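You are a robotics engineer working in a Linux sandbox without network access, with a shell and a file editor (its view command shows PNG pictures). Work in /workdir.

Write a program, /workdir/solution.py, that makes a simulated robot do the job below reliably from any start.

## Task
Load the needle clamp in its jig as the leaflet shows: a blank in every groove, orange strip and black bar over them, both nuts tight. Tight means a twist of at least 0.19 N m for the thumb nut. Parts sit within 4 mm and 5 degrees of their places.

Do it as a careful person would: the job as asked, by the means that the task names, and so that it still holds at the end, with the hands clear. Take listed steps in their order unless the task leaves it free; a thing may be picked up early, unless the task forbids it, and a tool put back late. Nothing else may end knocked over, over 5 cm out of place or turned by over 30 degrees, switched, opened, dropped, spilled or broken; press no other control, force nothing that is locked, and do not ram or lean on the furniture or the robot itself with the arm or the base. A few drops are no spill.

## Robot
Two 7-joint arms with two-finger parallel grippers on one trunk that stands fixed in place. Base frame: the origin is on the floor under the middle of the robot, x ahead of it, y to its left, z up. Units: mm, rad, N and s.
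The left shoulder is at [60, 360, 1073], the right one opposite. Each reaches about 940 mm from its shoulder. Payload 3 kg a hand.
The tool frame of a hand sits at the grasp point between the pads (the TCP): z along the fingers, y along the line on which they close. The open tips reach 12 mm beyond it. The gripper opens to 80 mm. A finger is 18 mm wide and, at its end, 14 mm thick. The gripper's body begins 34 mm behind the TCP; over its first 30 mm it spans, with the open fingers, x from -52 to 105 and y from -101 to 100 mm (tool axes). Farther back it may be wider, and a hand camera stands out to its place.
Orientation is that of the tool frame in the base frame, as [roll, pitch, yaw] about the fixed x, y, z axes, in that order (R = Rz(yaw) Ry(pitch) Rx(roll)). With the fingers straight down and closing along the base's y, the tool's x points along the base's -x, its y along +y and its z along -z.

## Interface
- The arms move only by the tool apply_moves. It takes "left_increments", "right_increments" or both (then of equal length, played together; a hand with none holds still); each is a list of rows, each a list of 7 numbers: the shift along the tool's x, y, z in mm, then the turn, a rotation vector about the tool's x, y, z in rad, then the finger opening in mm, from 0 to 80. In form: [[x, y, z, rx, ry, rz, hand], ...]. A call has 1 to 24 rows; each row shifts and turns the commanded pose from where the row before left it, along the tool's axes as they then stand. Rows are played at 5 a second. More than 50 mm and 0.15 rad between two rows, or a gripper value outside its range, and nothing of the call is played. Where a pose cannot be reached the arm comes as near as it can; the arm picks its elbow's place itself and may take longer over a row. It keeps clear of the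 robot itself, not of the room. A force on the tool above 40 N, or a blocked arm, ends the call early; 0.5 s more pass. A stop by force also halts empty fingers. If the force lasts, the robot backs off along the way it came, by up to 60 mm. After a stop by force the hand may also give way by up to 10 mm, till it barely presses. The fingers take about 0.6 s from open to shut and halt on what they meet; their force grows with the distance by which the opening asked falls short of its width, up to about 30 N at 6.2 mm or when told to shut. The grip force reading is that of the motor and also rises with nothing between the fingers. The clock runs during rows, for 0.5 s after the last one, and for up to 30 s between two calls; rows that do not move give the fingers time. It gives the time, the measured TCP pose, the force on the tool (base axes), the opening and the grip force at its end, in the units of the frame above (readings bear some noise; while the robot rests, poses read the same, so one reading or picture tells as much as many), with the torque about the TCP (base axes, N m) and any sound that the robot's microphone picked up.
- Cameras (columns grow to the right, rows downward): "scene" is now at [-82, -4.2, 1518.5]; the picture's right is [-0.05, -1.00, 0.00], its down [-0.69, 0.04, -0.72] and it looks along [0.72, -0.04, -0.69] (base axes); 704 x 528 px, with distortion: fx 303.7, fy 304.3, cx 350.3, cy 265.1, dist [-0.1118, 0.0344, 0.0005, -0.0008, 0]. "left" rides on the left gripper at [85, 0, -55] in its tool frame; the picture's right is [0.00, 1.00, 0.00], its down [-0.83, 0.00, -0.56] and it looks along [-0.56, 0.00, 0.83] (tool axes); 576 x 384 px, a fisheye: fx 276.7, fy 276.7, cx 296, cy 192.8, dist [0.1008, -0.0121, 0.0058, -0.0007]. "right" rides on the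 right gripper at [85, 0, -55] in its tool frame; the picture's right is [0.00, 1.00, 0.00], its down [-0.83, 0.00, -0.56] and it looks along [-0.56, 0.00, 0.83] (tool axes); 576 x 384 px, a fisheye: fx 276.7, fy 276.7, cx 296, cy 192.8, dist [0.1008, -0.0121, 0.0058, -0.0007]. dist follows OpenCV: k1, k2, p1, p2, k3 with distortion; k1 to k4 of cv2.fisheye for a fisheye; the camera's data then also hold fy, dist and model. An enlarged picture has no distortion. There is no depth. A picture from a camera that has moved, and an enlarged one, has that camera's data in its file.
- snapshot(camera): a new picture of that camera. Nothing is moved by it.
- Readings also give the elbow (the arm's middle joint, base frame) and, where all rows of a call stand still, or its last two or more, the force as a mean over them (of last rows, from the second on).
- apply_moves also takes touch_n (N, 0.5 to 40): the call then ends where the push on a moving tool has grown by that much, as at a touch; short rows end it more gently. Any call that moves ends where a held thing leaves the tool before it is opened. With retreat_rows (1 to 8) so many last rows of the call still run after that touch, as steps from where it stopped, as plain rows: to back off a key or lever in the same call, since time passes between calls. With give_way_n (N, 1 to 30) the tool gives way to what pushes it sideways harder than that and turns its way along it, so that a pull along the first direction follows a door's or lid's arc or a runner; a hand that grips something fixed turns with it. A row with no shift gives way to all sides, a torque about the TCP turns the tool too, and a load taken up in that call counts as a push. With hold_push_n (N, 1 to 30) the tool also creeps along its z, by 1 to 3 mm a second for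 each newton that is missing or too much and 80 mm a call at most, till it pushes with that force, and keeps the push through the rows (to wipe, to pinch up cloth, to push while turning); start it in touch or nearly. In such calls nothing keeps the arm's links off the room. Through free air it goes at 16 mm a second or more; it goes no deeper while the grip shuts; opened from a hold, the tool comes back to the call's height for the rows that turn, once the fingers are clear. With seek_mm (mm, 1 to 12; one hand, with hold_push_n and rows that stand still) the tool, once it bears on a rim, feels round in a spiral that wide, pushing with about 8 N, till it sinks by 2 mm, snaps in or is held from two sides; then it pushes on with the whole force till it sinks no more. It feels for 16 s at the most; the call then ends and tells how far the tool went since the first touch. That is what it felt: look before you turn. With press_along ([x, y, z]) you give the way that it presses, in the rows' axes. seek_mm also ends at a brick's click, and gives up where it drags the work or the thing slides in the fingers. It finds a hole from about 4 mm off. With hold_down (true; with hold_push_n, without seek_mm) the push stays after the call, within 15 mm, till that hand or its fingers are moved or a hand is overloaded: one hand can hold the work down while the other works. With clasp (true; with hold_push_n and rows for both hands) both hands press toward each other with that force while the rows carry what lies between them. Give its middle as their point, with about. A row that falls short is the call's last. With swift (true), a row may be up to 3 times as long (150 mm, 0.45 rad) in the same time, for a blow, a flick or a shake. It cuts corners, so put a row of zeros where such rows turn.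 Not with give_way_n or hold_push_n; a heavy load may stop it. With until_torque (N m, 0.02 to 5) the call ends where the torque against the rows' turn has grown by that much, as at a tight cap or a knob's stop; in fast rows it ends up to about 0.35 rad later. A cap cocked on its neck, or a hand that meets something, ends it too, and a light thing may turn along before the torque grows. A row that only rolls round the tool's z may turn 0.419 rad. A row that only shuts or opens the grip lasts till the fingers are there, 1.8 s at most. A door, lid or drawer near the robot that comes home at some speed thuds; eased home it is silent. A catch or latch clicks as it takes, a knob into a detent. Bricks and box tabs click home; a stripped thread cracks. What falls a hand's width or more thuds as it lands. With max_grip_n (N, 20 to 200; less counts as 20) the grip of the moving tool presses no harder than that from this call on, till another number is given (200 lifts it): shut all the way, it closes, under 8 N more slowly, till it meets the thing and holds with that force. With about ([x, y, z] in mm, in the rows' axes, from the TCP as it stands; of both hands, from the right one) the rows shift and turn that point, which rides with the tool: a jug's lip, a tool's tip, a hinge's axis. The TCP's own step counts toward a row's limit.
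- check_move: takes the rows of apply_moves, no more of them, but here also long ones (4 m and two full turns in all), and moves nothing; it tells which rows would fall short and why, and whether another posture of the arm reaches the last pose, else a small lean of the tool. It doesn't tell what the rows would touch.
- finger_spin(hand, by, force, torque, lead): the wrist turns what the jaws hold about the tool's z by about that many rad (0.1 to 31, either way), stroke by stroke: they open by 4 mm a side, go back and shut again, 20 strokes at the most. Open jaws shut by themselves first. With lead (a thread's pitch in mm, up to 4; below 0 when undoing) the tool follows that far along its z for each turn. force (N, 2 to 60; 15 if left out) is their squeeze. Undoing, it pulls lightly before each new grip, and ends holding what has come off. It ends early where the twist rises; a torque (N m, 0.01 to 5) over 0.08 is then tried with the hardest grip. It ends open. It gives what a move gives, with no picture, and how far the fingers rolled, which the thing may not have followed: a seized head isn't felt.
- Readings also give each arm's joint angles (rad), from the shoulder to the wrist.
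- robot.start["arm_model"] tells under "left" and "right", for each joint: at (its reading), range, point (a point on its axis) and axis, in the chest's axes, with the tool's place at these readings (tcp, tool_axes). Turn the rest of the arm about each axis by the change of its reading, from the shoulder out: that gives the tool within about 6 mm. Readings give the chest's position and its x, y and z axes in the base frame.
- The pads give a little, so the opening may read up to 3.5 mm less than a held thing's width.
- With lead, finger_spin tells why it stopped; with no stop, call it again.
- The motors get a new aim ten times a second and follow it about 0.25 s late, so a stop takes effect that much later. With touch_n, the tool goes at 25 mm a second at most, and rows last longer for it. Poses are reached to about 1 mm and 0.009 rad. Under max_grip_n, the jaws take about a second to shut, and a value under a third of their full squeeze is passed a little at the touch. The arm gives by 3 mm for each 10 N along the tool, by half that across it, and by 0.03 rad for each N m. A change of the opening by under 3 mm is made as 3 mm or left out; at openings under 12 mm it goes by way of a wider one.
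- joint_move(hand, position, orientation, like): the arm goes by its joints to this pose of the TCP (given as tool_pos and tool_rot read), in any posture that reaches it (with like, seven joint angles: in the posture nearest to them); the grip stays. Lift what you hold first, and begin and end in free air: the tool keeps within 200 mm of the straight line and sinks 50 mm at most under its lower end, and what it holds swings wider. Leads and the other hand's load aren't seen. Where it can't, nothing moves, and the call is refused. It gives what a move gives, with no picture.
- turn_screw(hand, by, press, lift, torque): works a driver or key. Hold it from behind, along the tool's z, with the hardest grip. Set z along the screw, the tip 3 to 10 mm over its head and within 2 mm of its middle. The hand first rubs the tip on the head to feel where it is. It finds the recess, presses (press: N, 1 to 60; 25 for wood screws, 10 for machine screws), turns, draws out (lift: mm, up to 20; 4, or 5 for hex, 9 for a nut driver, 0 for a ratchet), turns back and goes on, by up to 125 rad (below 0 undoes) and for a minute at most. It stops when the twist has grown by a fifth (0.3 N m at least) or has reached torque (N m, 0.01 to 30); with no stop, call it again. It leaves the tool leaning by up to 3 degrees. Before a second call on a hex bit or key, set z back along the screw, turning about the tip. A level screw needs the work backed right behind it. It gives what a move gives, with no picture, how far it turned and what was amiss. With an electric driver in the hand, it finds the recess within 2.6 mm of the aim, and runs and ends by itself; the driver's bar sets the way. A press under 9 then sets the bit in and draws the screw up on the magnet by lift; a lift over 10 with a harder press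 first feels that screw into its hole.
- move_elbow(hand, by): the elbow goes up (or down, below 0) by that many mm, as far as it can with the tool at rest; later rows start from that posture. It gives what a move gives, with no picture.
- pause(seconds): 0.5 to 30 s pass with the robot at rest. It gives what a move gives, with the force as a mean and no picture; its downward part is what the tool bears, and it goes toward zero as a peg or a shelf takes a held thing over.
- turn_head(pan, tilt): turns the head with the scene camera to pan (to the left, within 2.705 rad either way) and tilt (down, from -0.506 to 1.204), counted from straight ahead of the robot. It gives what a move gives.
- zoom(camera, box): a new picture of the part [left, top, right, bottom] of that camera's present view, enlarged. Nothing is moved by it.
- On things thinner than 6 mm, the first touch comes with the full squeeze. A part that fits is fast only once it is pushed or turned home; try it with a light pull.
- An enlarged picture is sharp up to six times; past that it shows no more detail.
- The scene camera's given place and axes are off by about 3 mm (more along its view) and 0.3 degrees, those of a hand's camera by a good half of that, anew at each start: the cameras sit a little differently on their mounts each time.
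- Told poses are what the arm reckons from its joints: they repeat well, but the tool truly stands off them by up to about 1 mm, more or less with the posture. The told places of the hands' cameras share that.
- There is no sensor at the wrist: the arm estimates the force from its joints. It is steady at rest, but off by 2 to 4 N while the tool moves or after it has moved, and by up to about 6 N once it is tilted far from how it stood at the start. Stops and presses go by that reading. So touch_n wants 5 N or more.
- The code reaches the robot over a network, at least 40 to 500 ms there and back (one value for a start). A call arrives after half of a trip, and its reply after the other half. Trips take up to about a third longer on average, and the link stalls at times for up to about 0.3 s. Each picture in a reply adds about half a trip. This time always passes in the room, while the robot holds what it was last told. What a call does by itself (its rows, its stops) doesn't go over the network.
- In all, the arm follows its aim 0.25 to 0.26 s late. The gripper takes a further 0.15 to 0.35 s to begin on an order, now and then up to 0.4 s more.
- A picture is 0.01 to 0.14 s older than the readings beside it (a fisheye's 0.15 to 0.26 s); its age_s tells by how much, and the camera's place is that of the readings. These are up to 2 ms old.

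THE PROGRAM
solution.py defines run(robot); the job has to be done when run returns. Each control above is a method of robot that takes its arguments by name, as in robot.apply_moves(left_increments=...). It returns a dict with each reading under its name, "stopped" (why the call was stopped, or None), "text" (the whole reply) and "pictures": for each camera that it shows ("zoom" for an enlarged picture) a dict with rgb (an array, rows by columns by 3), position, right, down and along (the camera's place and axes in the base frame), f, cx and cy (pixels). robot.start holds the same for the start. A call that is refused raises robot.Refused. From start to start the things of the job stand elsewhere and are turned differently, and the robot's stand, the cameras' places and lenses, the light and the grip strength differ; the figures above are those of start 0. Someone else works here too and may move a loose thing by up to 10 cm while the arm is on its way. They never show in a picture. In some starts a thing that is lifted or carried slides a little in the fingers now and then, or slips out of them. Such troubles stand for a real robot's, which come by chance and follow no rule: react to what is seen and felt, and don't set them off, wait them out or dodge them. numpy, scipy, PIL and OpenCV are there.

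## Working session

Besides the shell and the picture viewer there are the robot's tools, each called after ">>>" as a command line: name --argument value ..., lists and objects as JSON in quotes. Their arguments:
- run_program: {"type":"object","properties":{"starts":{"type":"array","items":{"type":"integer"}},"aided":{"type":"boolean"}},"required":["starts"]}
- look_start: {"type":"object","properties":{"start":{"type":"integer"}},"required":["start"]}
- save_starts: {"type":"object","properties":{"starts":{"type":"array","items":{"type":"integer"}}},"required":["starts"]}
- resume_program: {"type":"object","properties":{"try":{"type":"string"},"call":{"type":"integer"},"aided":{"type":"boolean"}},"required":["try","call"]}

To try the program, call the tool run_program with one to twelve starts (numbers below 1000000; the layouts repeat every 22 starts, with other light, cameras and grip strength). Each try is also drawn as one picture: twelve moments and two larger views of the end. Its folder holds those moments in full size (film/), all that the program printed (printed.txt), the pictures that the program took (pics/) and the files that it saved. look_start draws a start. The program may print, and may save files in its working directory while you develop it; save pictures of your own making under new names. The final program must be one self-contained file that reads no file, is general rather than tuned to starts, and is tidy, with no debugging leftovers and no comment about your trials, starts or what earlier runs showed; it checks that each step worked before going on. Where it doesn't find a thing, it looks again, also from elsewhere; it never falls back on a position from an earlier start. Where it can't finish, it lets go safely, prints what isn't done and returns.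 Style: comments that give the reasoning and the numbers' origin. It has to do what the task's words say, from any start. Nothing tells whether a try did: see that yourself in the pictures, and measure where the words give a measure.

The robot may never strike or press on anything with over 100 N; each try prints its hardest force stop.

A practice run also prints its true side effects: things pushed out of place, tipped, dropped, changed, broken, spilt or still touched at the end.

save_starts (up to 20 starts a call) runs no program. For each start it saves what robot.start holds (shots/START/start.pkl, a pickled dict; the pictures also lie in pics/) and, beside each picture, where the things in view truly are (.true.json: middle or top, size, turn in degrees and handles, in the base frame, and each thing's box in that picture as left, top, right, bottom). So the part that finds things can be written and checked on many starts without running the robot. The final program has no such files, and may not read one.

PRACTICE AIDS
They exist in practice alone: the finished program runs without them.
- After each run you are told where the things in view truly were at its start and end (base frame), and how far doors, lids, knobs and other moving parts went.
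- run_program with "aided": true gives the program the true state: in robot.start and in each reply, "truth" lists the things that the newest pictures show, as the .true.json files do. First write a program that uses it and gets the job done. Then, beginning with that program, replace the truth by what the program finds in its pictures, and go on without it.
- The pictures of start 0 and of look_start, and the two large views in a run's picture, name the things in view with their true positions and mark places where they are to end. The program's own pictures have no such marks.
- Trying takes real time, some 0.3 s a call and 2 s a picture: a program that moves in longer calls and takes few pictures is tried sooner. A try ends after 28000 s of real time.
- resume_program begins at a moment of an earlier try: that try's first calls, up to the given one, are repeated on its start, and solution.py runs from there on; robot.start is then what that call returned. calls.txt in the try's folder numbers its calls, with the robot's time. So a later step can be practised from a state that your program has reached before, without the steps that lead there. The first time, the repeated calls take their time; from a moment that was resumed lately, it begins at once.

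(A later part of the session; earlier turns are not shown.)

```bash
cd /workdir && cat src/30_parts.py src/40_spot.py
```

```text
# ---------------------------------------------------------------------------
# The parts, as measured in close-up pictures. Each has its origin in the middle
# of its underside, x across the clamp (away from the comb), y along it, z up.
# ---------------------------------------------------------------------------

SIDES = (-1, 1)
PITCH = 18.0
GROOVES = PITCH * (np.arange(10) - 4.5)
STUDS = np.array([[-9.0, -110.0], [-9.0, 110.0]])
STUD_TOP = 42.0
PLATE = 10.0  # thickness of the jig's plate
BLANK_RADIUS = 1.6
BLANK_SEAT = np.array([-40.7, 0.0, 12.0 + BLANK_RADIUS])  # midway between the two end stops
STRIP_SEAT = 15.2  # height of the blanks' tops in the jaw
STRIP_THICK, BAR_THICK = 6.0, 10.0
STUD_OUT = STUD_TOP - STRIP_SEAT - STRIP_THICK - BAR_THICK  # how far a stud stands out of the bar
NUT_RADIUS, NUT_HEIGHT = 12.9, 13.0
NUT_BORE = 5.0  # a nut sinks this far over its stud before the thread meets it
CARRIER = 20.0  # the pallet and the rest hold their parts this high over the table


def teeth(xs, flank, crest):
    """Edges and solids of a row of V notches, whose floors lie 12 mm high."""
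    lines, solids = [], []
    for y, s in itertools.product(GROOVES, SIDES):
        foot, top = y + s * flank, y + s * crest
        lines += [[(x, top, 20) for x in xs], [(x, foot, 12) for x in xs]]
        lines += [[(x, foot, 12), (x, top, 20)] for x in xs]
    for y in np.append(GROOVES - PITCH / 2, 90):
        wide, narrow = (np.clip([y - PITCH / 2 + d, y + PITCH / 2 - d], -90, 90) for d in (flank, crest))
        solids.append(np.vstack([box(xs, wide, [12]), box(xs, narrow, [20])]))
    return lines, solids


def jig_shape():
    """The origin is the middle of the pocket's floor."""
    lines, solids = teeth((-101.9, -88.7), 1.35, 7.2)
    lines += [frame((-108.8, -104.75), (-90, 90), 20), frame((-119.3, 44.3), (-149.7, 149.7), 0),
              [(-108.8, -90, 0), (-108.8, 90, 0)]]
    solids += [box((-108.8, -104.75), (-90, 90), (0, 20)), box((-104.8, -88.7), (-90, 90), (0, 12)),
               box((-119.5, 44.5), (-150, 150), (-PLATE, 0))]
    for s in SIDES:
        for xs, ys in (((-36.2, -28.6), (97.6, 122)), ((28.6, 36.2), (97.6, 122)), ((-26.3, 26.3), (127.5, 137.2))):
            lines.append(frame(xs, s * np.array(ys), 8))
            solids.append(box(xs, s * np.array(ys), (0, 8)))
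    return Shape(lines, solids, ends=89.9)


def jaw_shape():
    lines, solids = teeth((8.6, 21.4), 1.15, 7.4)
    lines += [frame((-26, 26), (-125, 125), 0), frame((23.4, 26), (-90, 90), 20)]
    solids += [box((-26, 26), (-125, 125), (0, 12)), box((23.4, 26), (-90, 90), (12, 20))]
    for y, s in itertools.product(GROOVES, SIDES):
        lines += [[(-26, y + s * half, z), (6, y + s * half, z)] for half, z in ((1.15, 12), (3.4, 15))]
    for y in np.append(GROOVES - PITCH / 2, 90):
        solids.append(box((-26, 6), np.clip([y - 5.6, y + 5.6], -90, 90), (12, 15)))
    rods = []
    for s, (x, y) in zip(SIDES, STUDS):
        lines += [[(-26, s * 90, 12), (-26, s * 125, 12), (26, s * 125, 12), (26, s * 90, 12)],
                  frame((-24, 6), (s * 94.2, s * 125), 15), [(23.4, s * 90, 12), (23.4, s * 90, 20)],
                  [(26, s * 90, 12), (26, s * 90, 20)]]
        solids += [box((-24, 6), (s * 94.2, s * 125), (12, 15)), drum(x, y, 2.9, (15, STUD_TOP - 1))]
        rods.append(((x, y, 16), (x, y, STUD_TOP - 1), 2.9))
        lines.append(ring(x, y, STUD_TOP, 2.05, 8))
    return Shape(lines, solids, rods, ends=89.9)


class Plank(Shape):
    """The strip or the bar: a 244 x 28 mm flat with a 7.5 mm hole for each stud.

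    On the jaw there are other edges all round it. Its own are told by their `tint`:
    the way that the colour changes from outside to inside.
    """

    def __init__(self, thick, half, tint):
        lines = [frame((-half, half), (-121.85, 121.85), z) for z in (0.15, thick - 0.15)]
        lines += [ring(0, y, z, 3.75) for y in STUDS[:, 1] for z in (0.15, thick)]
        super().__init__(lines, [box((-13.85, 13.85), (-121.85, 121.85), (0.15, thick - 0.15))], step=1.5, ends=89.9)
        self.thick, self.tint = thick, unit(np.array(tint))

    @staticmethod
    def from_hole(points):
        return (points - np.outer(np.sign(points[:, 1]), STUDS[1, 1] * Y)) * (1, 1, 0)

    def visible(self, eye, points):
        on_top = eye + (points - eye) * (self.thick - eye[2]) / (points[:, 2:] - eye[2])
        return super().visible(eye, points) | (norm(self.from_hole(on_top), axis=1) < 3.5)

    def could_be(self, view, points, rate, colour, change):
        inward = np.where(norm(self.from_hole(points), axis=1)[:, None] < 5, self.from_hole(points),
                          np.clip(points, -108 * Y, 108 * Y) - points * (1, 1, 0))
        change = change * np.sign((rate * inward).sum(1))[:, None, None]
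        # A sheen can make the black bar lighter than the dark jig, so dim edges pass either way.
        return (unit(change) @ self.tint > 0.25) | (colour.max(2) < 0.35 * view.bright) & (self.tint < 0).all()


def nut_shape():
    """A knurled wheel on a short boss."""
    lines = [ring(0, 0, NUT_HEIGHT - 0.5, NUT_RADIUS - 0.2, 48), ring(0, 0, 3.2, NUT_RADIUS - 0.1, 48),
             ring(0, 0, NUT_HEIGHT, 3.3)]
    rods = [((0, 0, 3.5), (0, 0, NUT_HEIGHT - 1), NUT_RADIUS)]
    return Shape(lines, [drum(0, 0, NUT_RADIUS - 0.2, (3.2, NUT_HEIGHT - 0.5))], rods, step=1.0)


def blank_shape():
    """The origin is its centre; it lies along x."""
    r = BLANK_RADIUS
    a = np.linspace(0, 2 * np.pi, 13)
    ends = [np.stack([np.full(13, 59.8 * s), r * np.cos(a), r * np.sin(a)], 1) for s in SIDES]
    return Shape(ends, [np.vstack(ends)], [((-59, 0, 0), (59, 0, 0), r)], step=1.5)


def pallet_shape():
    lines, solids = [frame((-65.8, 65.8), (-99.8, 99.8), 6)], [box((-66, 66), (-100, 100), (0, 6))]
    for s in SIDES:
        xs = (38 * s, 46 * s)
        solids.append(box(xs, (-90, 90), (6, CARRIER)))
        for y in np.append(GROOVES - PITCH / 2, 90):
            ys = np.clip([y - 5.2, y + 5.2], -90, 90)
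            lines.append(frame(xs, ys, 24))
            solids.append(box(xs, ys, (CARRIER, 24)))
    return Shape(lines, solids)


def rest_shape():
    rails = [((-55, 55), (70 * s, 80 * s)) for s in SIDES]
    return Shape([frame((-60, 60), (-90, 90), 6)] + [frame(*rail, CARRIER) for rail in rails],
                 [box((-60, 60), (-90, 90), (0, 6))] + [box(*rail, (6, CARRIER)) for rail in rails])


JIG, JAW, NUT, BLANK = jig_shape(), jaw_shape(), nut_shape(), blank_shape()
STRIP, BAR = Plank(STRIP_THICK, 14.05, (1, 0, -1)), Plank(BAR_THICK, 13.95, (-1, -1, -1))
PALLET, REST = pallet_shape(), rest_shape()
SHAPES = {"jig": JIG, "jaw": JAW, "strip": STRIP, "bar": BAR, "nut": NUT, "blank": BLANK,
          "pallet": PALLET, "rest": REST}


def shape_of(name):
    """A thing's name begins with its kind."""
    return SHAPES[name.split()[0]]


def bounds(name, T=np.eye(4)):
    return apply(T, np.vstack(shape_of(name).corners))


def width_of(name):
    """The width at which the fingers take a part: its lesser one."""
    return np.ptp(bounds(name)[:, :2], axis=0).min()


# ---------------------------------------------------------------------------
# The hand, in its tool frame, as measured in pictures of it.
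# ---------------------------------------------------------------------------

TIP = 12.0
CAMERA = np.array([85.0, 0.0, -55.0])


def pad_shape(opening):
    """The outlines of the two black pads, as the hand's own camera sees them."""
    outlines = ([(6.4, 0.3, 11.55), (6.4, 9, 11.55)],
                [(-8.4, 8, -5.35), (-8.4, 0, -5.35), (-8.7, 0, 1.1)],
                [(-8.85, 0, 5.75), (-8.6, 0, 8.8), (-6.75, 0, 11.05), (-2.2, 0, 12.15)],
                [(2.25, 0, 12.15), (6.4, 0, 11.55)],
                [(8.7, 9.4, -5.35), (8.7, 9.3, 7)],
                [(8.1, 8.2, -5.4), (-8.5, 8.2, -5.4)])
    return Shape([(np.array(line) + Y * opening / 2) * (1, s, 1) for s in SIDES for line in outlines], [], step=0.8)


def hand_corners(opening):
    """The hand as convex solids: the fingers first, then the rest."""
    solids = []
    for s in SIDES:
        def across(*ys):
            return s * (opening / 2 + np.array(ys))
        solids.append(box((-9, 9), across(0, 14.5), (-5.5, TIP)))
        solids.append(np.vstack([box((-9, 9), across(8, 15), [-5.5]), box((-10.5, 10.5), across(18, 26), [-24])]))
        solids.append(box((-10.5, 10.5), across(10, 26), (-34, -24)))
    body = np.vstack([box((-17, 17), (-93, 93), [-34]), box((-21, 21), (-101, 101), [-42]),
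                      box((-32, 32), (-104, 104), [-110])])
    camera = np.array([(x, y, z) for x, z in ((89, -47), (108, -68), (92, -84), (70, -60)) for y in (-14, 14)])
    stalk = np.array([(x, y, z) for x, z in ((80, -66), (80, -80), (25, -88), (25, -102)) for y in (-7, 7)])
    return solids + [body, box((-52, -26), (-17, 17), (-83, -42)), drum(0, 0, 46, (-100, -230)), camera, stalk]


# ---------------------------------------------------------------------------
# Spotting parts by colour, in a picture laid flat onto the table.
# ---------------------------------------------------------------------------

AREA = np.array([[440.0, -660.0], [1000.0, 660.0]])  # the corners of what the arms reach


def table_grid(z, step):
    xs, ys = (np.arange(low, high, step) for low, high in AREA.T)
    return np.stack(np.meshgrid(xs, ys, [z], indexing="ij"), -1)[:, :, 0]


def colour_mask(view, colour, table):
    """Which pixels have this colour, judged against the grey of the table top."""
    pixels = view.project(table_grid(table, 10))
    seen = view.sample(pixels)[view.inside(pixels)]
    if len(seen) < 20:
        return np.zeros(view.rgb.shape[:2], np.float32)
    grey = seen[np.ptp(seen, axis=1) <= 0.35 * seen.max(1)]
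    grey = grey if len(grey) >= 20 else seen
    white = np.median(grey[grey.sum(1) >= np.median(grey.sum(1))], axis=0)
    r, g, b = np.moveaxis(view.smooth / np.maximum(white, 1), 2, 0)
    warm = (r - b > 0.4 * r) & (r > 0.12)
    yellow = (g - b) / np.maximum(r - b, 1e-3)  # 0 for red, 1 for yellow
    blue = (b - r > 0.35 * b) & (b > g) & (b > 0.15)
    brightest = np.maximum(np.maximum(r, g), b)
    around = cv2.medianBlur(view.smooth[..., 1].astype(np.uint8), 13) / white[1]
    return {"thin": np.abs(g - around) > 0.03 + 0.12 * around,  # bare steel has no colour of its own
            "red": warm & (yellow < 0.17),
            "orange": warm & (yellow > 0.2) & (yellow < 0.54),
            "brass": warm & (yellow > 0.54) & (yellow < 1.0),
            "blue": blue,
            "dark": (brightest < 0.6) & ~blue & ~warm,
            "black": (brightest < 0.27) & ~blue & ~warm}[colour].astype(np.float32)


# For each shape: its colour, the height at which that shows, the patch that has
# it (x from, x to, half the length), and a patch inside it that hasn't.
LOOKS = {
    JIG: ("dark", 0, (-119.5, 44.5, 150), (-109, -85, 90)),
    JAW: ("red", 18, (22, 27, 90), None),
    STRIP: ("orange", 4, (-15, 15, 122), None),
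    BAR: ("black", 6, (-15, 15, 122), None),
    NUT: ("brass", 8, (-11, 11, 11), None),
    BLANK: ("thin", 0, (-60, 60, 1.6), None),
    PALLET: ("blue", 6, (-66, 66, 100), None),
    REST: ("blue", 6, (-60, 60, 90), None),
}


def paint_out(mask, view, colour, things):
    """Clear the mask where these things account for it: any edge is thin, too."""
    for name, T in things.items():
        shape = shape_of(name)
        if colour == "thin":
            for pixel in np.rint(view.project(apply(T, shape.edges(apply(inv(T), view.eye))[0]))):
                cv2.circle(mask, (int(pixel[0]), int(pixel[1])), 4, 0, -1)
        elif colour == LOOKS[shape][0]:
            cv2.fillConvexPoly(mask, cv2.convexHull(np.rint(view.project(bounds(name, T))).astype(np.int32)), 0)
    return mask


def spot(view, shape, z, table, count, known):
    """Rough poses at height z where the shape's colour patch shows, apart from the known things; the best first."""
    colour, height, patch, gap = LOOKS[shape]
    step = 2.0
    mask = paint_out(colour_mask(view, colour, table), view, colour, known)
    pixels = view.project(table_grid(z + height, step / 2)).astype(np.float32)
    mask = cv2.remap(mask, pixels, None, cv2.INTER_LINEAR) * view.inside(pixels)
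    mask = cv2.resize(mask, None, fx=0.5, fy=0.5, interpolation=cv2.INTER_AREA)

    reach = span(np.hypot(max(-patch[0], patch[1]), patch[2]) + 12, step)
    u, v = np.meshgrid(reach, reach, indexing="ij")
    half_turn = patch[0] == -patch[1]
    yaws = [0.0] if shape is NUT else np.arange(-90, 90 if half_turn else 270, 2 if shape in (JAW, BLANK) else 4) * DEG
    best, best_yaw = np.full(mask.shape, -1, np.float32), np.zeros(mask.shape)
    for yaw in yaws:
        x, y = u * np.cos(yaw) + v * np.sin(yaw), v * np.cos(yaw) - u * np.sin(yaw)

        def within(low, high, half, grow=0):
            return (x >= low - grow) & (x <= high + grow) & (np.abs(y) <= half + grow)

        core, rim = within(*patch), within(*patch, 12) & ~within(*patch, 5)
        kernel = core / core.sum() - rim / rim.sum()
        if gap:
            kernel -= 0.2 * within(*gap) / within(*gap).sum()
        score = cv2.filter2D(mask, -1, kernel.astype(np.float32), borderType=cv2.BORDER_CONSTANT)
        best_yaw[score > best] = yaw
        best = np.maximum(best, score)

    # A patch that lies half on the thing gets nearly half of its score.
    found, least = [], max(0.2, best.max() / 2)
    for _ in range(count):
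        i, j = np.unravel_index(np.argmax(best), best.shape)
        if best[i, j] < least:
            break
        found.append(flat((*(AREA[0] + step * np.array([i, j]) + 0.5), z), best_yaw[i, j]))
        around = apply(found[-1], box((patch[0] - 12, patch[1] + 12), (-patch[2] - 12, patch[2] + 12), [0]))
        cv2.fillConvexPoly(best, cv2.convexHull(((around[:, :2] - AREA[0])[:, ::-1] / step).astype(np.int32)), -1)
    return found
```

```bash
cd /workdir && cat src/50_arm.py src/60_bench.py
```

```text
# ---------------------------------------------------------------------------
# The arms.
# ---------------------------------------------------------------------------

DOWN = turn(Y, np.pi)
MOUNT = placed(turn(Y, -34.2 * DEG) @ turn(Z, np.pi / 2), CAMERA)  # the camera, as the robot tells it
TOUCH = 7.0  # N: clear of the 2 to 4 N by which the force reading drifts


class Mishap(Exception):
    """A step went wrong and is worth another try; the text says what happened."""


class Stuck(Exception):
    """The job can't go on; the text says why."""


def pointing(place, yaw, lean=(0.0, 0.0)):
    """A hand's pose: fingers down, turned by yaw, the tips then leaning toward `lean` by its length.

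    At yaw 0 the camera is on the robot's side and the fingers close along y.
    """
    return pose(place, (lean[1], -lean[0], 0)) @ turn(Z, yaw) @ DOWN


class Arm:
    def __init__(self, robot, side):
        self.robot, self.side, self.reply = robot, side, robot.start
        self.sign = 1 if side == "left" else -1
        self.shoulder = np.add(robot.start["chest position"], robot.start["arm_model"][side]["point"][0])
        self.opening, self.closed = 80.0, False  # how wide the fingers stand unless they are shut
        self.load = None  # the name of what they hold
        self.held = self.source = None  # its pose in the tool's frame, and the pose it was taken from
        self.lens = robot.start["pictures"][side]
        # Readings and pictures disagree on the hand's place by a steady mm or so; the pictures count.
        self.offset = (View(self.lens).T @ inv(MOUNT))[:3, 3] - self.reply[side + "_tool_pos"]
        self.aim = self.pose  # the commanded pose, as far as it is known
        self.fix = np.eye(4)

    @property
    def pose(self):
        angles = Rotation.from_euler("xyz", self.reply[self.side + "_tool_rot"])
        return pose(self.reply[self.side + "_tool_pos"] + self.offset, angles.as_rotvec())

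    @property
    def width(self):
        return self.reply[self.side + "_grip_width"]

    @property
    def wound(self):
        """How far the upper arm is rolled. Trips close by the shoulder wind it up, toward its stop."""
        return abs(self.reply[self.side + "_joint angles"][2])

    @property
    def holds(self):
        """Whether the load is still there: without it the fingers shut. The thinnest, a blank, reads 1.7 mm."""
        return self.load is not None and self.width > width_of(self.load) / 4

    def posture(self, T):
        """The pose's yaw, as the last joint has to get there, its lean, and how far it is within reach (mm).

        From the arm's model: the wrist lies 207 mm behind the TCP and 88 mm aside, toward the
        shoulder, and can be 719 mm from that. The last joint goes 164 degrees either way from
        a middle that lies 45 degrees off the arm's plane.
        """
        lean = unit(T[:2, 2]) * np.arccos(np.clip(-T[2, 2], -1, 1))
        upright = inv(pose(turn=(lean[1], -lean[0], 0)))
        x, y, z = apply(upright, T[:3, 3] - 207 * T[:3, 2] - self.shoulder)
        middle = np.arctan2(y, x) - self.sign * 45 * DEG
        roll = wrap(heading(upright @ T @ DOWN) - middle)
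        spare = min(719 - np.hypot(np.hypot(x, y) - 88, z), 50 * (160 * DEG - abs(roll)))
        return middle + roll, lean, spare

    def reaches(self, T):
        # 4 mm are kept in hand for the corrections made by eye.
        return self.posture(T)[2] > 4

    def path(self, start, goal, step):
        """Poses a row apart; the hand turns the way round that its last joint allows."""
        (yaw0, lean0, _), (yaw1, lean1, _) = self.posture(start), self.posture(goal)
        way = goal[:3, 3] - start[:3, 3]
        n = int(max(norm(way) / step, (abs(yaw1 - yaw0) + norm(lean1 - lean0)) / 0.14)) + 1
        return [pointing(start[:3, 3] + t * way, yaw0 + t * (yaw1 - yaw0), lean0 + t * (lean1 - lean0))
                for t in np.arange(1, n + 1) / n]

    def play(self, poses, **options):
        """Play one row for each pose. True if they ended early, at a touch that was asked for."""
        steps = [inv(a) @ b for a, b in zip([self.aim] + poses, poses)]
        rows = [[*map(float, (*d[:3, 3], *rotvec(d), 0 if self.closed else self.opening))] for d in steps]
        self.reply = self.robot.apply_moves(**{self.side + "_increments": rows}, **options)
        stopped = self.reply["stopped"]
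        # Friction leaves the hand half a mm off its aim, now this way, now that; so the
        # reading corrects the aim only by degrees, unless the rows were cut short.
        off = inv(poses[-1]) @ self.pose
        arrived = not stopped and norm(off[:3, 3]) < 5 and norm(rotvec(off)) < 0.05
        self.aim = poses[-1] @ pose(off[:3, 3] / 4, rotvec(off) / 4) if arrived else self.pose
        if self.load and not self.holds:
            raise Mishap(f"the {self.load} slipped out of the {self.side} hand")
        if not (arrived or stopped and "touch_n" in options):
            raise Mishap(f"the {self.side} hand didn't get where it was sent ({stopped or 'it fell short'})")
        return not arrived

    def move(self, *goals, step=45.0, **options):
        """Go through these poses. True if that ended early, at a touch that was asked for."""
        poses = [self.aim]
        for goal in goals:
            # A still row at each corner, which the arm would cut otherwise.
            poses += self.path(poses[-1], goal, step) + [goal]
        return any(self.play(poses[i:i + 24], **options) for i in range(1, len(poses), 24))

    def feel(self, goal, force=TOUCH):
        """Go there slowly, and stop at a touch. True if there was one."""
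        # At 7.5 mm a second the arm's lag takes it 2 mm further, which adds some 13 N at the worst.
        return self.move(goal, step=1.5, touch_n=force)

    def rise(self, by, step=45.0):
        self.move(raised(self.aim, by), step=step)

    def correct(self, goal):
        """Shift the aim by what the hand is off this pose."""
        self.move(goal @ inv(self.pose) @ self.aim)

    def shut(self):
        self.closed = True
        self.play([self.aim])

    def open(self, opening=None):
        self.opening, self.closed, self.load = opening or self.opening, False, None
        self.play([self.aim])

    def spin(self, turns):
        """Turn the nut between the fingers, stroke by stroke. True if it turned hard."""
        # The thread is M6, of 1 mm pitch. Short of 0.3 N m, the twist is lost in the reading's scatter.
        self.load = None
        self.reply = self.robot.finger_spin(hand=self.side, by=float(2 * np.pi * turns), lead=float(np.sign(turns)),
                                            torque=0.3)
        self.aim, self.closed = self.pose, False
        return bool(self.reply["stopped"])

    def twists(self, steps):
        """Roll the hand clockwise, 2 degrees at a time. Gives the torque against it after each step."""
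        torques = []
        for _ in range(steps):
            self.play([self.aim @ turn(Z, 2 * DEG)])
            torques.append(self.reply[self.side + "_ft_torque"][2])
        return np.array(torques)

    def unwind(self):
        """Set the upper arm's roll back, with the hand where it is. It needs free air all round."""
        like = [0.0 if i % 2 == 0 else angle for i, angle in enumerate(self.reply[self.side + "_joint angles"])]
        self.reply = self.robot.joint_move(hand=self.side, position=self.reply[self.side + "_tool_pos"],
                                           orientation=self.reply[self.side + "_tool_rot"], like=like)
        self.aim = self.pose

    def view(self, picture):
        view = View(picture, self.fix)
        view.hand = view.T @ inv(MOUNT @ self.fix)
        view.screens.append((view.hand, [planes(c) for c in hand_corners(self.width)[:8]]))
        return view

    def look(self, points=None):
        """A picture from the hand's camera, enlarged around the points if some are given."""
        if points is not None:
            whole = View(self.lens)
            whole.T = self.pose @ MOUNT @ self.fix
            pixels = whole.project(np.reshape(points, (-1, 3)))
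            # Enlarging shows more up to six times, which is a box of 96 px.
            half = np.clip(np.ptp(pixels, axis=0).max() / 2 + 8, 48, whole.size.min() / 2)
            middle = np.clip((pixels.min(0) + pixels.max(0)) / 2, half, whole.size - half)
            if half < 150:
                corners = [int(c) for c in (*(middle - half), *(middle + half))]
                return self.view(self.robot.zoom(camera=self.side, box=corners)["pictures"]["zoom"])
        return self.view(self.robot.snapshot(camera=self.side)["pictures"][self.side])

    def calibrate(self):
        """Find how the camera really sits on the hand, from where the pads show in its picture."""
        picture = self.lens
        for opening in (60, 40, 80):
            view, pads = View(picture), pad_shape(self.width)
            told = view.T @ inv(MOUNT)
            seen = search([view], pads, told, grid_moves(x=(6, 0.5), y=(5, 0.5), z=(6, 0.5)), 0.3)
            seen, share = fit([view], pads, seen, [3, 3, 3, 0.003, 0.003, 0.003], 0.8)
            if share > 0.8:
                self.fix = inv(MOUNT) @ inv(seen) @ view.T
                return
            self.open(opening)
            picture = self.robot.snapshot(camera=self.side)["pictures"][self.side]
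        raise Stuck(f"the {self.side} camera doesn't show the fingers")


# ---------------------------------------------------------------------------
# Fitting things where they lie, and the room that is left for a hand.
# ---------------------------------------------------------------------------

FOUND = 0.55  # the share of its edges that a part has to show; a right fit has 0.65 to 1
SURE = 0.75  # a share that a wrong fit doesn't get
LEVEL = 1.2 * DEG  # a part that lies on anything else by one end is tilted by more


def refine(views, shape, T, slack, rise=1.0):
    """Fit a part that lies within `slack` mm of T and about `rise` mm of its height."""
    swing = 1e-6 if shape is NUT else slack / norm(shape.points[:, :2], axis=1).max()
    moves = grid_moves(x=(slack, slack / 8), y=(slack, slack / 8), z=(rise, max(rise / 2, 1)), rz=(swing, swing / 6))
    T = search(views, shape, T, moves, slack / 10)
    # A level part may seem tilted by as much as the camera is, some 0.2 degrees.
    lean = 0.004 if tilt(T) < LEVEL else 0.04
    return fit(views, shape, T, [slack, slack, rise, lean, lean, swing], max(1.2, slack / 6))


def refine_long(view, shape, T):
    """Fit a long part that may lie anyhow: its length and its taper in the picture tell its height and its slope."""
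    for far in (36, 9):
        sight = unit(apply(inv(T), view.eye))
        for moves in (grid_moves(x=(far / 4, far / 32), z=(far / 2, far / 6), rx=(0.15, 0.05), rz=(far / 500, far / 4000)),
                      grid_moves(x=(1, 0.5), y=(far, far / 30), z=(far, far / 24))):
            moves[:, :3] += np.outer(moves[:, 2], sight - Z)  # nearer or further, not up or down
            T = search([view], shape, T, moves, far / 40)
    return fit([view], shape, T, [3, 3, 4, 0.06, 0.06, 0.02])


def refine_blank(view, T, slack=5):
    """Fit a blank that lies on T's line, within `slack` mm along it."""
    T = search([view], BLANK, T, grid_moves(x=(slack, 0.5), y=(1, 0.5)), 0.3)
    return fit([view], BLANK, T, [2, 0.7, 0.3, 0, 0.003, 0.01], 0.8)


def gleam(view, T, low, high):
    """By how much a blank at T outshines what lies on both sides of it, along this stretch of it."""
    axis = apply(T, np.outer(np.arange(low, high), X))
    across = unit(np.cross(T[:3, 0], axis - view.eye))
    points = axis[:, None] + span(4.5, 0.5)[:, None] * across[:, None]
    seen = view.shows(points.reshape(-1, 3)).reshape(len(axis), -1).all(1)
    if seen.sum() < 10:
        return 0.0
    light = np.median(view.sample(view.project(points[seen])).mean(2), axis=0)
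    return light[6:-6].max() / (max(light[:3].mean(), light[-3:].mean()) + 5) - 1


GLEAMS = 0.4  # over the dark jig or the blue pallet a blank gives 0.8 or more, an empty place under 0


@functools.lru_cache(None)
def hand_cloud(opening):
    """Points all over the hand, with 3 mm to spare around all but the fingers."""
    points = []
    for i, corners in enumerate(hand_corners(opening)):
        spare, step = (0, 2) if i < 6 else (3, 4)
        corners = corners + spare * np.sign(corners - corners.mean(0))
        for a, b, c in corners[ConvexHull(corners).simplices]:
            n = int(max(norm(b - a), norm(c - a), norm(c - b)) / step) + 1
            u, v = (w[np.add(*np.mgrid[:n + 1, :n + 1]) <= n] / n for w in np.mgrid[:n + 1, :n + 1])
            cloud = a + np.outer(u, b - a) + np.outer(v, c - a)
            points.append(cloud[np.unique(np.round(cloud / step), axis=0, return_index=True)[1]])
    return np.vstack(points)


def grasp(place, yaw, nod=0.0, cant=0.0):
    """A hand's pose from above, in degrees: `nod` turns it about the line on which the fingers
    close and lifts the camera's side, `cant` tips that line."""
    return flat(place, yaw * DEG) @ DOWN @ turn(X, -cant * DEG) @ turn(Y, nod * DEG)


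def tips_at(T, height, opening):
    """The pose, raised or lowered till the fingertips' lowest corner is at this height."""
    return raised(T, height - apply(T, np.vstack(hand_corners(opening)[:6]))[:, 2].min())


def underside(name):
    """Points, 2 mm apart, on which a thing can rest."""
    low, high = bounds(name).min(0), bounds(name).max(0)
    points = box(span(high[0] - BLANK_RADIUS, 2), span(high[1] - BLANK_RADIUS, 2), [low[2]])
    if shape_of(name) is NUT:  # it stands on its boss
        return box(span(4, 2), span(4, 2), [0])
    if shape_of(name) is BLANK:
        return points * (1, 0, 1)
    if shape_of(name) in (STRIP, BAR):  # a stud under a hole doesn't carry them
        return points[norm(np.abs(points[:, :2]) - (0, STUDS[1, 1]), axis=1) > 6]
    return points


class Relief:
    """The height of what stands on the table, mm by mm, widened by a margin (or narrowed, below 0)."""

    def __init__(self, table, things, margin=2):
        self.heights = np.full(np.ptp(AREA, axis=0).astype(int), table, np.float32)
        for name, T in things.items():
            for corners in shape_of(name).corners:
                outline = cv2.convexHull(np.rint(apply(T, corners)[:, :2] - AREA[0]).astype(np.int32))
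                x, y, wide, long = cv2.boundingRect(outline)
                mask = cv2.fillConvexPoly(np.zeros((long, wide), np.uint8), outline - (x, y), 1)
                points = np.argwhere(mask.T) + (x, y) + AREA[0]
                top = apply(T, Z * corners[:, 2].max())
                cells = self.cells(points)
                self.heights[cells] = np.maximum(self.heights[cells], top[2] - (points - top[:2]) @ T[:2, 2] / T[2, 2])
        disc = cv2.getStructuringElement(cv2.MORPH_ELLIPSE, (2 * abs(margin) + 1,) * 2)
        self.heights = (cv2.dilate if margin > 0 else cv2.erode)(self.heights, disc)
< truncated lines 297-312 >
...needed).x
            along_x, along_y = np.arctan(np.subtract(slopes[:2], slopes[2:]))
            T = flat(eye + sight * (z - eye[2]) / sight[2], heading(T)) @ turn(Y, -along_x) @ turn(X, along_y)
        return T


# ---------------------------------------------------------------------------
# What is where, and how a hand gets there.
# ---------------------------------------------------------------------------

TRIES = 6


class Bench:
    """Knows the things on the table, finds them anew, and picks them up and puts them down."""

    def __init__(self, robot):
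        self.robot = robot
        self.left, self.right = Arm(robot, "left"), Arm(robot, "right")
        self.table = 750.0  # a usual height, until it is measured
        self.jig = None
        self.seated = {}  # poses in the jig's frame
        self.stock = {f"blank in slot {j}": shift(y=y, z=CARRIER + BLANK_RADIUS)  # poses in the pallet's frame
                      for j, y in enumerate(GROOVES)}
        self.loose = {}  # poses in the base frame
        self.missing = {}  # where things that have gone were last

    def things(self, *but):
        known = dict(self.loose)
        for base, parts in ((self.jig, {"jig": np.eye(4), **self.seated}), (self.loose.get("pallet"), self.stock)):
            if base is not None:
                known.update({name: base @ T for name, T in parts.items()})
        return {name: T for name, T in known.items() if name not in but}

    def among(self, view, things):
        """The view, with these things as screens."""
        view = copy.copy(view)
        view.screens = view.screens + [(T, shape_of(name).solids) for name, T in things.items()]
        return view

    def arms_for(self, place):
        """Both arms, the nearer one first."""
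        return sorted((self.left, self.right), key=lambda arm: norm(place - arm.shoulder))

    # -- Moving about -------------------------------------------------------

    def route(self, arm, goal):
        """Go up, across and down to a pose."""
        start = arm.aim
        ways = [start, goal]
        if abs(arm.posture(start)[0] - arm.posture(goal)[0]) > 0.7 and max(start[0, 3], goal[0, 3]) > 700:
            # A big turn is made where the camera can't swing into the leaflet behind the parts.
            middle = (start[:3, 3] + goal[:3, 3]) / 2
            middle[0] = min(start[0, 3], goal[0, 3], 700)
            ways = [start, placed(start, middle), placed(goal, middle), goal]
        points = np.vstack(hand_corners(arm.opening) + ([bounds(arm.load, arm.held)] if arm.load else []))
        hang = max(T[2, 3] - apply(T, points)[:, 2].min()
                   for a, b in zip(ways, ways[1:]) for T in [a] + arm.path(a, b, 45))
        # As a rule the tallest thing is a stud in the jig; 10 mm are kept over it.
        tops = [bounds(name, T)[:, 2].max() for name, T in self.things().items()]
        height = max(tops + [self.table + PLATE + STUD_TOP]) + 10 + hang
        ways = [raised(T, max(0, height - T[2, 3])) for T in ways] + [goal]
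        arm.move(*[b for a, b in zip([start] + ways, ways) if not np.allclose(a, b)])

    def park(self, arm, y=330.0):
        """Stand back on the hand's own side, from where its camera has the whole table in view."""
        # The lean takes the fingers out of the line of sight to the table's far side.
        goal = pointing((500, arm.sign * y, self.table + 300), 0, (0.27, 0))
        if norm(goal[:3, 3] - arm.aim[:3, 3]) > 15:
            self.route(arm, goal)
        if arm.wound > 0.3:
            arm.unwind()

    def travel(self, arm, goal):
        """Go to a pose over the table, with the other hand out of the way."""
        self.park(self.left if arm is self.right else self.right)
        if arm.wound > 1.0 and not arm.load:
            self.park(arm)
        self.route(arm, goal)

    def overlook(self, arm, place):
        """A picture from straight above, which has a place on the table in its middle, clear of the fingers."""
        # The camera is 40 mm ahead of the TCP and has to stay short of the leaflet.
        x = min(place[0], self.jig[0, 3] + 60) - 88
        if not arm.load:
            arm.opening, arm.closed = 80.0, False
        self.travel(arm, grasp((x, place[1], self.table + 115), 180, 34))
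        return arm.look()

    # -- Finding things -----------------------------------------------------

    def find_jig(self):
        """Find the jig, and with it the table's height, where the two cameras' sight lines meet."""
        views = [arm.look() for arm in (self.left, self.right)]
        table = self.table
        for _ in range(2):
            seen = [spot(view, JIG, table + PLATE, table, 1, {}) for view in views]
            if not all(seen):
                return False
            (a, b), (p, q) = [view.eye for view in views], [found[0][:3, 3] for found in seen]
            s, t = np.linalg.lstsq(np.stack([p - a, b - q], 1), b - a, rcond=None)[0]
            rough = placed(seen[1][0], (a + s * (p - a) + b + t * (q - b)) / 2)
            table = rough[2, 3] - PLATE
        views = [arm.look(bounds("jig", rough)) for arm in (self.left, self.right)]
        fits = []
        for T in (rough, rough @ shift(x=-75) @ turn(Z, np.pi)):  # its plate looks the same either way round
            T = search(views, JIG, T, grid_moves(x=(14, 2), y=(14, 2), z=(14, 2), rz=(0.06, 0.02)), 1.5)
            fits.append(fit(views, JIG, T, [5, 5, 5, 0.004, 0.004, 0.03], 2.5))
        T, share = max(fits, key=lambda found: found[1])
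        if share > FOUND:
            self.jig, self.table = level(T), T[2, 3] - PLATE
        return share > FOUND

    def survey(self):
        for arm in (self.left, self.right):
            arm.calibrate()
        for y in (250, 150, 380):
            for arm in (self.left, self.right):
                self.park(arm, y)
            if self.find_jig():
                break
        else:
            raise Stuck("the jig is nowhere to be seen")
        # From afar the height comes out a few mm wrong; the jig's size in a close view gives it better.
        T, share = refine([self.overlook(self.right, apply(self.jig, (-37, 0, 0)))], JIG, self.jig, 8, rise=5.0)
        if share < FOUND:
            raise Mishap("the jig is not where it seemed to be")
        self.jig, self.table = level(T), T[2, 3] - PLATE
        self.park(self.right)
        # What is missed here is looked for again when its turn comes.
        for arm, names in ((self.left, ["pallet"]), (self.right, ["jaw", "rest", "strip", "bar", "nut 0", "nut 1"])):
            view = arm.look()
            for name in names:
                self.find_in(arm, view, name)

    def pin_down(self, view, name, rough):
        """Fit a thing that was spotted here. Most likely it rests on what is known to be under it."""
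        shape, fits = shape_of(name), []
        ground = Relief(self.table, self.things(name), -1)
        # The jaw's red stop, by which it is spotted, is 24.5 mm off its middle.
        for way in [rough, rough @ shift(x=49) @ turn(Z, np.pi)] if shape is JAW else [rough]:
            T = way
            for slack in (10, 4):
                T = ground.settle(name, T, view.eye)
                T, share = refine([view], shape, T, slack, rise=0 if tilt(T) < LEVEL else 3.0)
                fits.append((T, share))
            if shape.ends and share < SURE:
                fits += [refine_long(view, shape, start) for start in (way, T)]
        return max(fits, key=lambda found: found[1])

    def find_in(self, arm, view, name):
        """Look for a loose thing all over a view, and take a closer look at each likely spot."""
        shape, others, fits = shape_of(name), self.things(name), [(None, FOUND)]
        # It lies on the table, on a carrier, or on the clamp.
        heights = [CARRIER, 0, 40] if shape in (STRIP, BAR) else [0, CARRIER, 40]
        for rough in (T for z in heights for T in spot(view, shape, self.table + z, self.table, 3, others)):
            close = self.among(arm.look(bounds(name, rough) + box(*[(-8, 8)] * 2, [0])[:, None]), others)
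            T, share = self.pin_down(close, name, rough)
            if close.shows(apply(T, shape.edges(apply(inv(T), close.eye))[0])).mean() > 0.6:
                fits.append((T, share))
                if share > SURE:
                    break
        T, _ = max(fits, key=lambda found: found[1])
        if T is not None:
            self.loose[name] = level(T) if tilt(T) < LEVEL else T
            self.missing.pop(name, None)
        return T is not None

    def find(self, name):
        """See to it that a loose thing's pose is known: look where it was last, then from afar
        with either hand, then over each part of the table."""
        if name in self.loose:
            return
        if name in self.missing:
            place = self.missing[name][:3, 3]
            arm = self.arms_for(place)[0]
            if self.find_in(arm, self.overlook(arm, place), name):
                return
        for arm in (self.right, self.left):
            self.park(arm)
        for arm, y in itertools.product((self.right, self.left), (330, 130)):
            self.park(arm, y)
            if self.find_in(arm, arm.look(), name):
                return
        for y, x in itertools.product((-300, 50, 400), (-190, 20)):
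            place = apply(self.jig, (x, y, 0))
            arm = self.arms_for(place)[0]
            if self.find_in(arm, self.overlook(arm, place), name):
                return
        raise Stuck(f"the {name} is nowhere to be seen")

    def lift_all(self, by):
        """Each posture of an arm has its own mm of error in height, which all things share."""
        self.table, self.jig = self.table + by, raised(self.jig, by)
        self.loose = {name: raised(T, by) for name, T in self.loose.items()}

    def look_again(self, view, name):
        """Fit a loose thing to a new picture: someone may have moved it."""
        shape, was = shape_of(name), self.loose[name]
        T, share = refine([self.among(view, self.things(name))], shape, was, 8, rise=0 if shape is NUT else 2.5)
        risen = T[2, 3] - was[2, 3]
        if share < (FOUND if abs(risen) < 4 else SURE):
            self.missing[name] = self.loose.pop(name)
            raise Mishap(f"the {name} is not where it was")
        if max(tilt(was), tilt(T)) < LEVEL and abs(risen) < 4:
            self.lift_all(risen)
        self.loose[name] = level(T) if tilt(T) < LEVEL else T

    def register(self, view):
        """Fit the jig, with the clamp as far as it is built, to this view."""
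        whole = JIG
        for name in ("jaw", "strip", "bar"):
            if name in self.seated:
                whole = whole.joined(shape_of(name), self.seated[name])
        T, share = refine([self.among(view, self.loose)], whole, level(self.jig), 4, rise=3.0)
        if share < FOUND:
            raise Mishap("the jig doesn't show as it should")
        self.lift_all(T[2, 3] - self.jig[2, 3])
        self.jig = T

    # -- Picking up and putting down ----------------------------------------

    def clear_grasp(self, arm, grasps, opening, ends):
        """The first of the grasps that is in reach and clear at each end (the part's pose, a relief)."""
        for G in grasps:
            if all(arm.reaches(T @ G) and arm.reaches(raised(T @ G, 40)) for T, _ in ends) and \
                    all(relief.gap(apply(T @ G, hand_cloud(opening))) > 0.4 for T, relief in ends):
                return G
        return None

    def grab(self, arm, name, goal):
        """Feel down to this pose, shut the fingers, and check that they have the thing."""
        thing = self.loose[name]
        arm.move(raised(goal, 24))  # the tips are still over the tallest teeth
        if arm.feel(goal):
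            # Up to 3 mm early it is the thing's support, which the tips mustn't press on as they shut.
            if arm.pose[2, 3] > goal[2, 3] + 3:
                raise Mishap(f"the fingers met something on their way to the {name}")
            arm.rise(0.6)
        arm.shut()
        # The pads give, so the reading may lie up to 3.5 mm under the width.
        if not max(width_of(name) - 4.5, 0.8) < arm.width < width_of(name) + 1.5:
            raise Mishap(f"the fingers didn't get the {name}")
        arm.load, arm.source, arm.held = name, self.loose.pop(name), inv(arm.pose) @ thing
        arm.held[1, 3] = 0  # the fingers have centred it
        arm.rise(12, step=4)

    def take(self, arm, name, opening, plan):
        """Pick a loose thing up; `plan` gives the grasp for the way that it is known to lie."""
        arm.opening, arm.closed = opening, False
        T = self.loose[name]
        above = raised(T @ plan(), 45)
        if shape_of(name).ends:  # from this high over its middle, the camera has both ends in view
            above = next(filter(arm.reaches, (placed(above, T[:3, 3] + 110 * Z), raised(above, 45))), above)
        self.travel(arm, above)
        self.look_again(arm.look(bounds(name, self.loose[name])), name)
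        G = plan()
        self.grab(arm, name, self.loose[name] @ G)

    def set_down(self, arm, T, above=10):
        """Carry the load to this pose, lower it till it touches, and let go."""
        name, goal = arm.load, T @ inv(arm.held)
        self.travel(arm, raised(goal, above))
        arm.feel(raised(goal, -2))
        self.loose[name] = T
        arm.open()
        arm.rise(45)

    def free_spot(self, name):
        """The place in front of the jig where a thing has most room around it, up to 45 mm."""
        bare = Relief(self.table, self.things(name))
        room = cv2.distanceTransform((bare.heights < self.table + 1).astype(np.uint8), cv2.DIST_L2, 5)
        spots = [flat((*apply(self.jig, (x, y, 0))[:2], self.table), heading(self.jig))
                 for y in (0, -65, 65, -130, 130, -195, 195, -260) for x in (-180, -225)]
        return max(spots, key=lambda T: min(room[bare.cells(apply(T, underside(name)))].min(), 45))

    def recover(self):
        """After a mishap: put back what is still held, note what was lost, and lift the hands clear."""
        for arm in (self.left, self.right):
            if arm.holds:
                # It may hang crooked, so it is lowered gently from higher up.
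                arm.rise(30)
                self.set_down(arm, arm.source, above=35)
            elif arm.load:
                self.missing[arm.load], arm.load = arm.pose @ arm.held, None
                arm.rise(40)
            elif arm.closed:
                arm.open()

    def persist(self, step, *args):
        """Do a step, and begin it anew after each mishap."""
        for _ in range(TRIES):
            try:
                self.recover()
                return step(*args)
            except (Mishap, self.robot.Refused) as mishap:
                trouble = str(mishap)
                print(f"Mishap: {trouble}.")
        raise Stuck(trouble)
```

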